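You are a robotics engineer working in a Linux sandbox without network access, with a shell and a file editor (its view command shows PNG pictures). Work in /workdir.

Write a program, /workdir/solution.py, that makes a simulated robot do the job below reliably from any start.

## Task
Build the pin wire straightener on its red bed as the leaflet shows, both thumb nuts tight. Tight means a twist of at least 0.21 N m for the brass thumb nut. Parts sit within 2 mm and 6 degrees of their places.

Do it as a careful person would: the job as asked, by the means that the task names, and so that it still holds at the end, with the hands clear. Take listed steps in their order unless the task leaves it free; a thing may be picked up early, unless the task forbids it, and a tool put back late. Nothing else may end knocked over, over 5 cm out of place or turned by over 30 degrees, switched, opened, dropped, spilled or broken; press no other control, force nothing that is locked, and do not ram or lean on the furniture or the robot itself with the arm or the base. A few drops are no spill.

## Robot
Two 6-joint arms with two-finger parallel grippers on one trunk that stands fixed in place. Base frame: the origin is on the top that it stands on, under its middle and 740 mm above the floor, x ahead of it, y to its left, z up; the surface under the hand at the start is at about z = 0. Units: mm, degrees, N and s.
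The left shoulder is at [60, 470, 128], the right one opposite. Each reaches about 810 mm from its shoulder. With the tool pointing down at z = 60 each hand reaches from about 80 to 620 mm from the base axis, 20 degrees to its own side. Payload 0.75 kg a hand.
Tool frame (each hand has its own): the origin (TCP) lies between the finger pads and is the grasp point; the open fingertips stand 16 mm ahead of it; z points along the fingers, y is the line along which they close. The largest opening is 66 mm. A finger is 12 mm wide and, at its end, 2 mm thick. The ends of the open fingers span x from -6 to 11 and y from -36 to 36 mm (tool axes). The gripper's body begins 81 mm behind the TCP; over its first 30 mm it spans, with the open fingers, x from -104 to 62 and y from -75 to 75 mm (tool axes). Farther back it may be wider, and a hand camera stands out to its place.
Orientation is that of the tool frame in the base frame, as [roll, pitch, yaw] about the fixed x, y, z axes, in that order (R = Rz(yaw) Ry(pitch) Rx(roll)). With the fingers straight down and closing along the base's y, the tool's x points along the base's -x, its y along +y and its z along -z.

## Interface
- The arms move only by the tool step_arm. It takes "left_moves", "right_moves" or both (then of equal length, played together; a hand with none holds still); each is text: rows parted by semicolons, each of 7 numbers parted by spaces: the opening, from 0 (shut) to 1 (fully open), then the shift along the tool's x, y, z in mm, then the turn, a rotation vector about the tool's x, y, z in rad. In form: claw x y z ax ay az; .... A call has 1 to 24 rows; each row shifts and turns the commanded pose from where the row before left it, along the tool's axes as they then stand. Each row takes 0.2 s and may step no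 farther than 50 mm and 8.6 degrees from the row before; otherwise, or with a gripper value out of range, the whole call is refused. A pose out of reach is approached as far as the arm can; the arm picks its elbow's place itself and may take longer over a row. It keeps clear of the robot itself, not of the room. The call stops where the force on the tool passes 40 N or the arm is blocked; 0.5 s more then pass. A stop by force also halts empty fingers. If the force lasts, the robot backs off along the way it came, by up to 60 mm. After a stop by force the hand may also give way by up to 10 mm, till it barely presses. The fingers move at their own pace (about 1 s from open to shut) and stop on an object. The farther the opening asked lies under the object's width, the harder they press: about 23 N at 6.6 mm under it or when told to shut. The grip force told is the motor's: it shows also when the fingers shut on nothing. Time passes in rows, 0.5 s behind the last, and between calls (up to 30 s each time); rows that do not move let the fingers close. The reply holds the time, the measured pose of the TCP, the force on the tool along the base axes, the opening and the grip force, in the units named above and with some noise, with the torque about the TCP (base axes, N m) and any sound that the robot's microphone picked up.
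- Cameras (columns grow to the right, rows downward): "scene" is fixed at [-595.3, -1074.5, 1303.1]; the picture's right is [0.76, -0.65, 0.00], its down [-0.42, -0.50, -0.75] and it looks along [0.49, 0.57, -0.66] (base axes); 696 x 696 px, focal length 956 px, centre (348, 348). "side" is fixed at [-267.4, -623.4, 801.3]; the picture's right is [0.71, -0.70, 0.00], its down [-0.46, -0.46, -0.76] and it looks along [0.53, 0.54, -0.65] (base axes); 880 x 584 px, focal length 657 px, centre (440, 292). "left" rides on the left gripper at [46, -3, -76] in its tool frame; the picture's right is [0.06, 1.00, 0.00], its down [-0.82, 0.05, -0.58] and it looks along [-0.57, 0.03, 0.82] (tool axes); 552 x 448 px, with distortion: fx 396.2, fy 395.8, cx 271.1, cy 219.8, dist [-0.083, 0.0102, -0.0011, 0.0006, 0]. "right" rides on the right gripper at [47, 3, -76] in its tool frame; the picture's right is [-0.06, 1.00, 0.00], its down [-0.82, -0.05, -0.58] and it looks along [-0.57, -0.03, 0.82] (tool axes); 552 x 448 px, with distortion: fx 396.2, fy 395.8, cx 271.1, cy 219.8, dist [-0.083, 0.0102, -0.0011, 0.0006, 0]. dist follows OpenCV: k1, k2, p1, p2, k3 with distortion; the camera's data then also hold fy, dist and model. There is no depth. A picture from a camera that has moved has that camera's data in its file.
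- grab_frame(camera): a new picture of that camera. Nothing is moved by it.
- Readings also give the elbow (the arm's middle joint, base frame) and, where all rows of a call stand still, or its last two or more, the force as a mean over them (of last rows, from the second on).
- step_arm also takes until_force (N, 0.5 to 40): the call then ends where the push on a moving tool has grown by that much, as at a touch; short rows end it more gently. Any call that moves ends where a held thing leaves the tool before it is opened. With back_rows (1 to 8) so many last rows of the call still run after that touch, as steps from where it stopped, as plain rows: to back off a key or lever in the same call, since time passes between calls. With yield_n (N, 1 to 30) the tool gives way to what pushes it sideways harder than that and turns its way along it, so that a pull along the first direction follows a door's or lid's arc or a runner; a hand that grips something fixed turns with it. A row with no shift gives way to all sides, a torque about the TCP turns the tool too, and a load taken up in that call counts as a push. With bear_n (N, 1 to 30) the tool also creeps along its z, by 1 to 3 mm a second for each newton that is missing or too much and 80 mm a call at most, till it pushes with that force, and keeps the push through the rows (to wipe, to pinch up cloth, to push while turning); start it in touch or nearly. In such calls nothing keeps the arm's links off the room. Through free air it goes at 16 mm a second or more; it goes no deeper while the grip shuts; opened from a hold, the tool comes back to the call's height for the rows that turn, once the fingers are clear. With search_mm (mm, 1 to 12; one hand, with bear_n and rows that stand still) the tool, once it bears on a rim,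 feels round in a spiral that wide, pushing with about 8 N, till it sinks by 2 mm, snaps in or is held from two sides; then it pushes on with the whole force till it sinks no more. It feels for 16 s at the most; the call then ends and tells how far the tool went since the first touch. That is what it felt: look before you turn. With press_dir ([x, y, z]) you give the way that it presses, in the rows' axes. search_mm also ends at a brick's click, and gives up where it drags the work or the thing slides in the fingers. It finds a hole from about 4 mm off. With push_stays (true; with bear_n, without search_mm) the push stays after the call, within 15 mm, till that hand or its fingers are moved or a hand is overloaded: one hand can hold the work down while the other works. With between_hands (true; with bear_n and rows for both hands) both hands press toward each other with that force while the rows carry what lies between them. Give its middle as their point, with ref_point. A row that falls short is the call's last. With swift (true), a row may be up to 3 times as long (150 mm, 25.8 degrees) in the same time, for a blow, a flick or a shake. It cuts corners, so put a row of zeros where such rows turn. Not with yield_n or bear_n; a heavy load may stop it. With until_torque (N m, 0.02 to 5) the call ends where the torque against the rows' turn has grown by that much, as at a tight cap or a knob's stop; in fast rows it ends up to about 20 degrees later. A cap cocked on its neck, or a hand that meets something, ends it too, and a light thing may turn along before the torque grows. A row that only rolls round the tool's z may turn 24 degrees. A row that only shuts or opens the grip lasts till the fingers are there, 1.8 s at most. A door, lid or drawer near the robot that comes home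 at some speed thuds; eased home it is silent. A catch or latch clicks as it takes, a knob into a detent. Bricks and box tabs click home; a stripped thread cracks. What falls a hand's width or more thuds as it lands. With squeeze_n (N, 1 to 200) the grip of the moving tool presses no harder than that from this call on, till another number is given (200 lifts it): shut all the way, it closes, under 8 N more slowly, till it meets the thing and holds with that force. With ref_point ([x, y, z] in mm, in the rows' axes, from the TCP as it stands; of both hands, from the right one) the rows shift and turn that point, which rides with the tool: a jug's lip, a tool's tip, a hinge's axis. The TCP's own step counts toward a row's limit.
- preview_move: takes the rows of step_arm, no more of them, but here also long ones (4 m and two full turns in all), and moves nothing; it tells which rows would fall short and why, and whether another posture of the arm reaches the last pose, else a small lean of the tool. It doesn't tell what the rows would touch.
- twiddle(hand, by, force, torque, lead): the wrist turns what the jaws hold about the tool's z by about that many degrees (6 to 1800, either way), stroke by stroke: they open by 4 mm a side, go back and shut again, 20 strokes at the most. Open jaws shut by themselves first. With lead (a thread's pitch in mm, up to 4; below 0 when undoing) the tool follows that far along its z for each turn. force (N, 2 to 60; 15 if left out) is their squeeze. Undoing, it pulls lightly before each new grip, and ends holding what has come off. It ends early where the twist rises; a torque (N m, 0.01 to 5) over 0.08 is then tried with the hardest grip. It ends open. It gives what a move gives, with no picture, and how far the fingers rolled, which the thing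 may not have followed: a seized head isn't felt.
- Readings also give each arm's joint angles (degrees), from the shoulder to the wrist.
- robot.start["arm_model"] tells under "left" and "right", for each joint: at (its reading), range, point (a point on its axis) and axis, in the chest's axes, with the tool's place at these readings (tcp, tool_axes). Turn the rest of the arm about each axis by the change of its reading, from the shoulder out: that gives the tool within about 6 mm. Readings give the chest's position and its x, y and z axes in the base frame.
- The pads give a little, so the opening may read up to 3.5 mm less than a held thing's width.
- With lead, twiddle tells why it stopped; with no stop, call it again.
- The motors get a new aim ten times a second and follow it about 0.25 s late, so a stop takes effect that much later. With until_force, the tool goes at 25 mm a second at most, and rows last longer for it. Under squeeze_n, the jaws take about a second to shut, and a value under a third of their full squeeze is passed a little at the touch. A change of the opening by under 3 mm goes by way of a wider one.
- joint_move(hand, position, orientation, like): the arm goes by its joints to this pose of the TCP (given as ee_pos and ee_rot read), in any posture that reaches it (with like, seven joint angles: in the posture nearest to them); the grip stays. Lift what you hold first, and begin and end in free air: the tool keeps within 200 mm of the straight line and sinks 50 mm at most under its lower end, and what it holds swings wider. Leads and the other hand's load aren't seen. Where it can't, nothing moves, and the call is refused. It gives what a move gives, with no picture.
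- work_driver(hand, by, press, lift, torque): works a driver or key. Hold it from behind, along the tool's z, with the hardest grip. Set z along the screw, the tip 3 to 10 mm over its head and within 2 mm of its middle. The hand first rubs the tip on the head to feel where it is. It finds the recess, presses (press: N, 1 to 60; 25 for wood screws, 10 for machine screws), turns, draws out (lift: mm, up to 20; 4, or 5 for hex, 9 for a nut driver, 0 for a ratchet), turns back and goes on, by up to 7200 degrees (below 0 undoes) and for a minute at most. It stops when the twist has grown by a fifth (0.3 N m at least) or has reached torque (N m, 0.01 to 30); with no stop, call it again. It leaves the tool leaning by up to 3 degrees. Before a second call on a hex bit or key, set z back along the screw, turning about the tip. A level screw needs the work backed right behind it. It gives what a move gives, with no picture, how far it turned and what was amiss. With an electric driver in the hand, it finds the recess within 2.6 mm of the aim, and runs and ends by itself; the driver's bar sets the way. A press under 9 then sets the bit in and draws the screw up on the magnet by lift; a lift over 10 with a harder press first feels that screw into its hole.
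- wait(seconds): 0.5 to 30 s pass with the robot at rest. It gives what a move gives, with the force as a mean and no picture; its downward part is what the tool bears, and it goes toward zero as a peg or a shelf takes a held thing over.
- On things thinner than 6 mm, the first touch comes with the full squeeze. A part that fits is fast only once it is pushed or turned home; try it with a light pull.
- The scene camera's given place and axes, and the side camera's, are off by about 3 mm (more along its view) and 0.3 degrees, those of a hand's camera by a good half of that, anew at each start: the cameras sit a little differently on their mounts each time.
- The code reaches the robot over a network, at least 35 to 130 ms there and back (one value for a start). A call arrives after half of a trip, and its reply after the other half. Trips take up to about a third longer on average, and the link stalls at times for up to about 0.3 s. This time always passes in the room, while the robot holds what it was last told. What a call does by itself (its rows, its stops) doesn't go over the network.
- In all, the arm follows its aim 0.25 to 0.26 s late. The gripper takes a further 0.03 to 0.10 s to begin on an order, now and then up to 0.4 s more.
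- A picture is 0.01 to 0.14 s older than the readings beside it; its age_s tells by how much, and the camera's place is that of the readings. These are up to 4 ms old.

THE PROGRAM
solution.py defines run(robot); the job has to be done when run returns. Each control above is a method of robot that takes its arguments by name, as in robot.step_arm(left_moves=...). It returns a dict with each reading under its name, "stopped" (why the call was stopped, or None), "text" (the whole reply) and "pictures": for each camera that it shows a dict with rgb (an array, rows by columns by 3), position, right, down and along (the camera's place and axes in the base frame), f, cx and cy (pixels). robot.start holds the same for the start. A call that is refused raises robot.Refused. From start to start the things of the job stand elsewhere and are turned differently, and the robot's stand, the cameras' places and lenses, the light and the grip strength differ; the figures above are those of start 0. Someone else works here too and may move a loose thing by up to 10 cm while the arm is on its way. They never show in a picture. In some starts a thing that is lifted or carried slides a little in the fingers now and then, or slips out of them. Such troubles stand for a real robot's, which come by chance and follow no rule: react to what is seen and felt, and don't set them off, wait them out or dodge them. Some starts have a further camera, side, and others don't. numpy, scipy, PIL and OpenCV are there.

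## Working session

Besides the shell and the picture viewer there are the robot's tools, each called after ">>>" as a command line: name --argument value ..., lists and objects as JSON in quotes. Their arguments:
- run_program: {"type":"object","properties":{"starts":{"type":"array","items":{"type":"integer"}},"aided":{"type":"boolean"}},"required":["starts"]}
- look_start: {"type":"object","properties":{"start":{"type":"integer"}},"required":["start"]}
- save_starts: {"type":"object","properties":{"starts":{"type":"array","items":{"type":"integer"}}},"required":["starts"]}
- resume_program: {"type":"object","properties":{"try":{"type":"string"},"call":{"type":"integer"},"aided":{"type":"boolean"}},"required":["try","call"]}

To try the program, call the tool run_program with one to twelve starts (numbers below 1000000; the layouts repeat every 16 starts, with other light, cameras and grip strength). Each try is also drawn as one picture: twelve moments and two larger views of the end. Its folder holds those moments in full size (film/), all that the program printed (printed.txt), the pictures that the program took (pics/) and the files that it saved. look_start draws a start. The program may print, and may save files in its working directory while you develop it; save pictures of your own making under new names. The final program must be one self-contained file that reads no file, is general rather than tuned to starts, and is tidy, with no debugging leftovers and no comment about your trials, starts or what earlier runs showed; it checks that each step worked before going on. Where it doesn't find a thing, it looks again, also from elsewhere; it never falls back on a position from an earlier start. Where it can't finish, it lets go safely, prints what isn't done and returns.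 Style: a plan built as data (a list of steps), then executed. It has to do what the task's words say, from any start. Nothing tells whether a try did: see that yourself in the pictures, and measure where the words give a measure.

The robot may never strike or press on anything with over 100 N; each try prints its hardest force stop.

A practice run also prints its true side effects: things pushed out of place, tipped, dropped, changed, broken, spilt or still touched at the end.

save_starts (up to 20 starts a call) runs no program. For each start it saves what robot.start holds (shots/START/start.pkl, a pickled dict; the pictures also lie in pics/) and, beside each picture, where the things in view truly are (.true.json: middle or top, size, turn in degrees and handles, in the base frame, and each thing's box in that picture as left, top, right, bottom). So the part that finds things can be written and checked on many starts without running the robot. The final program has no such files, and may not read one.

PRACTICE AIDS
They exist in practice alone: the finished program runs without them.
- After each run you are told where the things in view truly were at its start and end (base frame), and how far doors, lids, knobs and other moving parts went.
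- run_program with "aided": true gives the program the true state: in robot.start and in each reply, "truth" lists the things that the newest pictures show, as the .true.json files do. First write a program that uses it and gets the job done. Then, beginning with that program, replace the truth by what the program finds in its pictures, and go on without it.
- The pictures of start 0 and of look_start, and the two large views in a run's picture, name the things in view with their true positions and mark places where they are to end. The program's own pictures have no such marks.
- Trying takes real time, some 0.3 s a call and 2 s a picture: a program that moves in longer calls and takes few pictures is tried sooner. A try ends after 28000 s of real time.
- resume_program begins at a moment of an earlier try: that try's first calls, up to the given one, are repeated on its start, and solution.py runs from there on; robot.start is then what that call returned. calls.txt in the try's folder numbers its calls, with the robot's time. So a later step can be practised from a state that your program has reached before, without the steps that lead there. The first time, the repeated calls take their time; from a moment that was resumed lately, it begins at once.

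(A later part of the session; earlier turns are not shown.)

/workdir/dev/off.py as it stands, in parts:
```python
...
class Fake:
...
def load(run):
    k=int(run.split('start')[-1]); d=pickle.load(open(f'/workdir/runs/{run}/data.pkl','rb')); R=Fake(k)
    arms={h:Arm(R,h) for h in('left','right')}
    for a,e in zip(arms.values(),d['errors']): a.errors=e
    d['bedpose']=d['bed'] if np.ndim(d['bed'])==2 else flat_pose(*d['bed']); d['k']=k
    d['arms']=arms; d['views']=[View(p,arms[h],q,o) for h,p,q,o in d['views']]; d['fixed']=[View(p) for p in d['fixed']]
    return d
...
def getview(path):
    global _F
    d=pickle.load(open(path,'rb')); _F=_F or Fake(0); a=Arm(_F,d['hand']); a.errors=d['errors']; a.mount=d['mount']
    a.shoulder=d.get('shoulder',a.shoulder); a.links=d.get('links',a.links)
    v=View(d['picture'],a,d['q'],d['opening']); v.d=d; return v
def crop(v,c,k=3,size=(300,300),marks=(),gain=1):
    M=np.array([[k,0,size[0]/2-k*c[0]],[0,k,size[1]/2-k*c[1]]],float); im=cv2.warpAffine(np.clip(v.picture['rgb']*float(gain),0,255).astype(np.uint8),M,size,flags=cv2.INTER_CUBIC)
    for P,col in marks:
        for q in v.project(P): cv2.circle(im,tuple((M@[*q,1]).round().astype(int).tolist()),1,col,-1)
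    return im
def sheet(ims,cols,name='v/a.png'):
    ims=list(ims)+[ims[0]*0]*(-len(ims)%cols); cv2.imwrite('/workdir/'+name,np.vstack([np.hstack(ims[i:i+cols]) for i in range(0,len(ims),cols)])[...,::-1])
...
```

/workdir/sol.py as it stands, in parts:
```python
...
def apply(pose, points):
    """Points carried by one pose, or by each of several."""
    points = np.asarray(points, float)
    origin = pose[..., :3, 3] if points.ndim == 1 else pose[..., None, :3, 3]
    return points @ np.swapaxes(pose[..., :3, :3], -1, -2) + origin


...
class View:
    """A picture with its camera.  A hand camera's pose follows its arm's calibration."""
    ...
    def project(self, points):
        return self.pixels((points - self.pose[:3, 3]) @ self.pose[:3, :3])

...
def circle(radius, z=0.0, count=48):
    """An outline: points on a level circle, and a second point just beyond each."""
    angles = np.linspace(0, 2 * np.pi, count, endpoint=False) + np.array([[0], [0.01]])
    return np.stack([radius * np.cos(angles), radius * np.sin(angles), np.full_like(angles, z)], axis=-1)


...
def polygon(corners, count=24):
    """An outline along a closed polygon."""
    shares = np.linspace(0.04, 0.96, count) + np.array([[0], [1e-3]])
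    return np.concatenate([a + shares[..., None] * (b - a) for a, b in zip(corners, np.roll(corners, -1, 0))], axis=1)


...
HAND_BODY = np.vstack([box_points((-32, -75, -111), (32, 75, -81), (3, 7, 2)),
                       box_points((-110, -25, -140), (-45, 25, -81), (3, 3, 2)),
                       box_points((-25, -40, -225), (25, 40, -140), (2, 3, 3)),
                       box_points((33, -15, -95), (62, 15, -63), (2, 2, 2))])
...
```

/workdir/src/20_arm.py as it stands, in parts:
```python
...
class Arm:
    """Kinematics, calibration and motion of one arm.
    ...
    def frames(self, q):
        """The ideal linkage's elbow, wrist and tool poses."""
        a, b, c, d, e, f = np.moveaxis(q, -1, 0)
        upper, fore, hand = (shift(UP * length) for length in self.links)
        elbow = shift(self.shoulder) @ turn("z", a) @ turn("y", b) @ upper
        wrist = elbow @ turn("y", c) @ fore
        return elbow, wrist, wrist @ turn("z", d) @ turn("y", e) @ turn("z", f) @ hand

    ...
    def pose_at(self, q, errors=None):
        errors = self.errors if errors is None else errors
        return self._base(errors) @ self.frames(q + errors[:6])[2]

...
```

View /workdir/v/a.png

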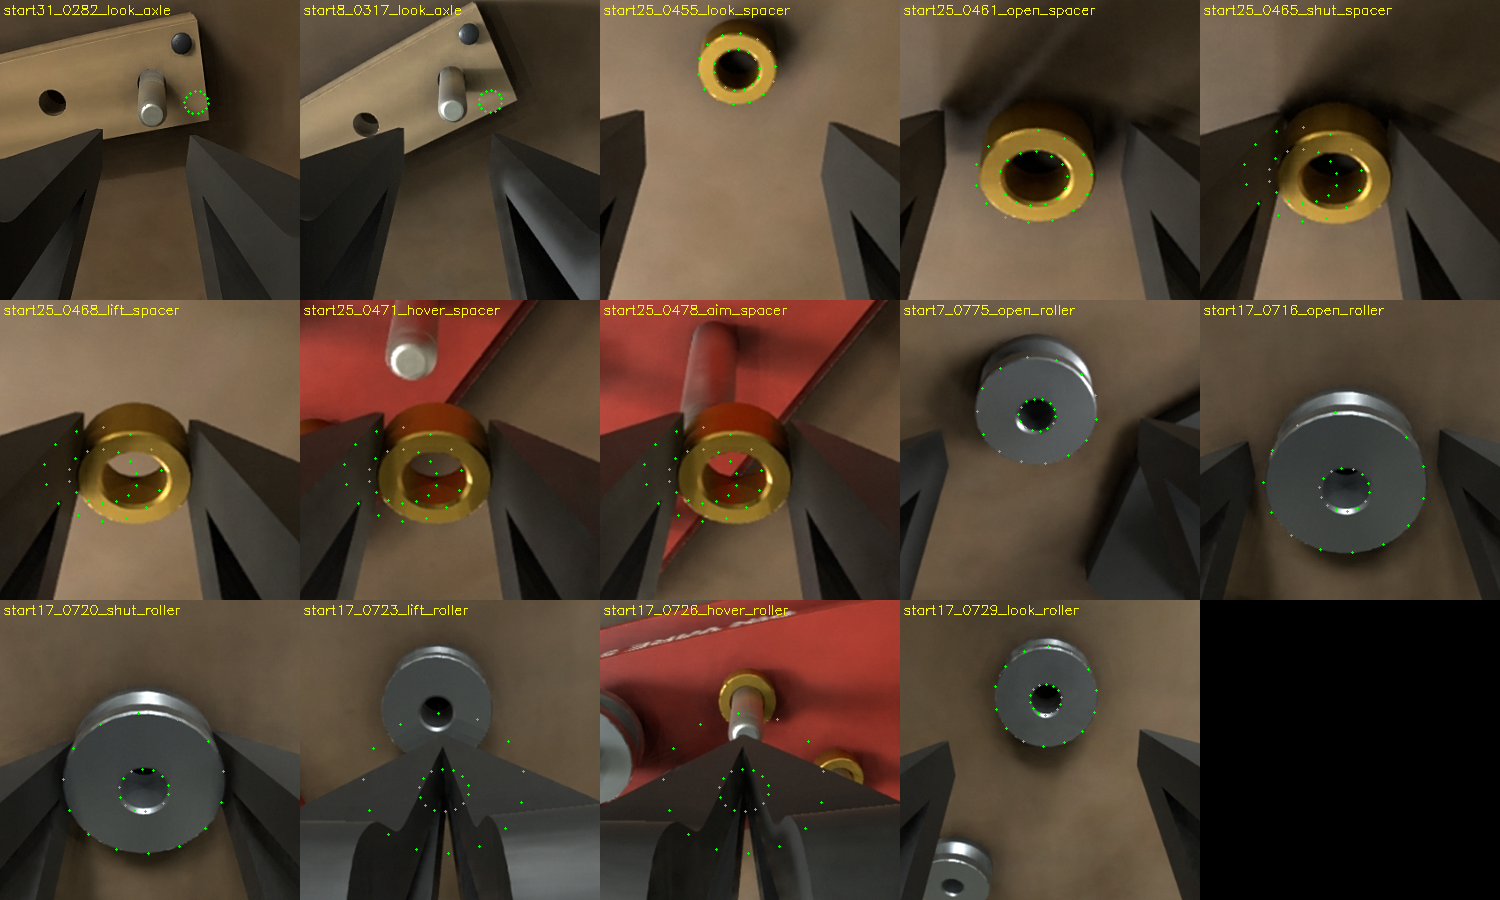

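```bash
cd /workdir; cat > /tmp/a.py <<'E'
import sys; sys.path.insert(0,'/workdir/dev'); from off import *
T=pickle.load(open('runs/011_start7/trace.pkl','rb'))
for t in T:
    if t['n'] in(882,885,886,890,900,910,918,919,920,921,922): print(t['n'],t['q'],t['aim']-t['q'],t['j'])
print(Fake(7).start['arm_model']['right']['range'])
a=Arm(Fake(7),'right'); t=[t for t in T if t['n']==900][0]; print([f[:3,3] for f in a.frames(t['q'])])
# closest approaches reached ok elsewhere
for r in glob.glob('runs/011*/trace.pkl'):
    T=pickle.load(open(r,'rb'))
    if T: Q=np.array([t['q'] for t in T]); print(r[9:16],np.nanmin(Q,0),np.nanmax(Q,0))
E
python3 /tmp/a.py; tail -8 runs/011_start16/out.txt | cut -c1-170
```

```text
882 [  14.87  -13.48  134.6     6.36   69.33 -137.73] [-0.23  0.41  0.37  0.39 -0.05 -0.11] [15.0, -24.4, 0.0, 145.8, 6.4, 69.1, -137.7]
885 [  15.29  -11.47  136.71    7.11   65.21 -138.07] [ 0.33  2.28  2.16  0.34 -3.76 -0.47] [15.4, -22.4, 0.0, 147.8, 7.1, 65.0, -137.9]
886 [  15.2   -11.45  136.91    7.08   65.02 -138.27] [-0.11  0.95  0.75 -0.13 -1.02 -0.18] [15.4, -22.4, 0.0, 148.0, 7.1, 64.8, -138.1]
890 [  15.14  -11.13  136.97    7.08   64.79 -138.38] [ 0.21  1.15  1.19 -0.17 -1.82  0.29] [15.3, -22.1, 0.0, 148.1, 7.1, 64.5, -138.3]
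900 [  15.13  -11.1   137.06    7.11   64.65 -138.31] [ 0.32  1.24  1.21  0.14 -1.92  0.23] [15.3, -22.1, 0.0, 148.2, 7.1, 64.5, -138.3]
910 [  15.16  -11.06  137.08    7.12   64.59 -138.29] [ 0.29  1.23  1.22  0.2  -1.91  0.2 ] [15.3, -22.0, 0.0, 148.2, 7.1, 64.4, -138.3]
918 [  15.16  -11.05  137.09    7.12   64.57 -138.3 ] [ 0.3   1.22  1.22  0.21 -1.91  0.21] [15.3, -22.0, 0.0, 148.2, 7.1, 64.4, -138.3]
919 [  15.16  -11.05  137.09    7.12   64.57 -138.3 ] [ 0.3   1.22  1.22  0.21 -1.91  0.21] [15.3, -22.0, 0.0, 148.2, 7.1, 64.4, -138.3]
920 [  15.16  -11.05  137.09    7.12   64.57 -138.3 ] [ 0.15  0.25  0.55  0.2  -0.25  0.2 ] [15.3, -22.0, 0.0, 148.2, 7.1, 64.4, -138.3]
922 [  15.2   -10.68  137.11    7.15   64.59 -138.23] [ 0.11 -0.12  0.53  0.17 -0.27  0.13] [15.4, -21.7, 0.0, 148.2, 7.1, 64.4, -138.1]
[[-175.0, 175.0], [-104.0, 70.0], [0.0, 0.0], [2.0, 178.0], [-175.0, 175.0], [-105.0, 126.0], [-175.0, 175.0]]
[array([   3.34, -485.38,  428.3 ]), array([ 237.73, -421.99,  252.13]), array([ 197.14, -409.81,   56.86])]
start8/ [-106.14  -25.1    16.38  -25.92   36.99 -137.34] [ 96.69  59.99 112.57  27.67 115.21 137.92]
start25 [-90.18 -24.55  21.38 -26.88  37.39 -68.35] [ 77.39  61.05 110.93  23.72 110.45 124.08]
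start19 [ -7.47 -11.38  95.29  -0.05  95.68  -7.37] [ -7.47 -11.38  95.29  -0.05  95.68  -7.37]
start16 [ -97.73  -25.01   19.89  -26.72   42.27 -128.22] [ 96.44  52.8  137.32  25.01 114.06 145.23]
start7/ [ -98.34  -17.54   19.69  -24.18   36.83 -141.45] [ 93.93  57.84 137.16  23.86 115.06 130.73]
start20 [ -7.15 -11.26  95.11  -0.06  95.85  -6.96] [ -7.15 -11.26  95.11  -0.06  95.85  -6.96]
start17 [ -83.01  -23.84   16.98  -25.92   36.68 -136.1 ] [ 99.61  66.89 146.37  30.5  113.58 154.02]
start31 [-80.97 -24.47  19.53 -25.33  36.62 -71.64] [ 83.95  58.61 110.47  23.42 111.72 123.52]
[758 839]    sink [ 0.75  0.05 10.13] [-0.2, 0.5, 0.1]
[759 840]    sink [0.65 0.32 4.86] [-0.1, 0.4, 0.2]
[760 840]    sink [ 0.31 -0.59 -0.14] [0.2, 0.1, -0.4]
[766 847] STEP roller at (17.5, 56) [ 101.   -320.18   18.  ] [('right', 20, 315, 9.7), ('right', 20, 52, 12.1)]
[766 847]   swing right [  85.7  -304.88   71.61] 0 0.0 25.0
[770 857]   sight roller [ 101.   -320.18   18.  ] [ 101.   -320.18   18.  ] 0.0
[770 857] TROUBLE the roller is not where it was
[770 857]   swing right [  42.55 -264.99  213.79] 0 0.0 25.0
```

```bash
cd /workdir; cat > /tmp/a.py <<'E'
import sys; sys.path.insert(0,'/workdir/dev'); from off import *
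R=Fake(19); ims=[]
def marks(c):
    sq=lambda h,z:polygon(np.array([[h,h,z],[h,-h,z],[-h,-h,z],[-h,h,z]],float),6)[0]+c
    return [(sq(60,0),(0,255,0)),(sq(80,0),(255,255,0)),(circle(60,100,24)[0]+c,(255,0,0)),(circle(60,180,24)[0]+c,(0,255,255))]
v=View(R.start['pictures']['side']); c=np.array([60,-470,0.]); ims.append(crop(v,v.project(c+[0,0,70]),2,(500,500),marks(c),1.6))
v=View(R.start['pictures']['scene']); ims.append(crop(v,v.project(c+[0,0,70]),3.5,(500,500),marks(c),1.6))
v=getview(sorted(glob.glob('runs/011_start7/view_*look_roller*'))[-1]); ims.append(crop(v,[330,200],1.1,(500,500),marks(c),2))
sheet(ims,3)
a=Arm(Fake(7),'right')
for r in('7','16','17'):
  T=pickle.load(open(f'runs/011_start{r}/trace.pkl','rb')); Q=np.array([t['q'] for t in T if t['hand']=='right'])
  P=apply(a.pose_at(Q),HAND_BODY)-[60,-470,0]; rr=np.where(P[...,2]<260,np.hypot(P[...,0],P[...,1]),999); i=rr.min(1).argmin(); print(r,Q[i],P[i,rr[i].argmin()],HAND_BODY[rr[i].argmin()])
E
python3 /tmp/a.py
```

```text
7 [  15.04  -11.11  136.88    7.03   65.31 -138.07] [ 88.89   6.07 147.98] [-32.  75. -81.]
16 [ 94.99  -6.24 130.35 -12.5   73.24 145.23] [-22.74 108.71 166.01] [-32. -75. -81.]
17 [  7.89 -22.35 139.91  -1.24  62.42  -0.14] [ 85.24  23.49 135.15] [ 62.  15. -63.]
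```

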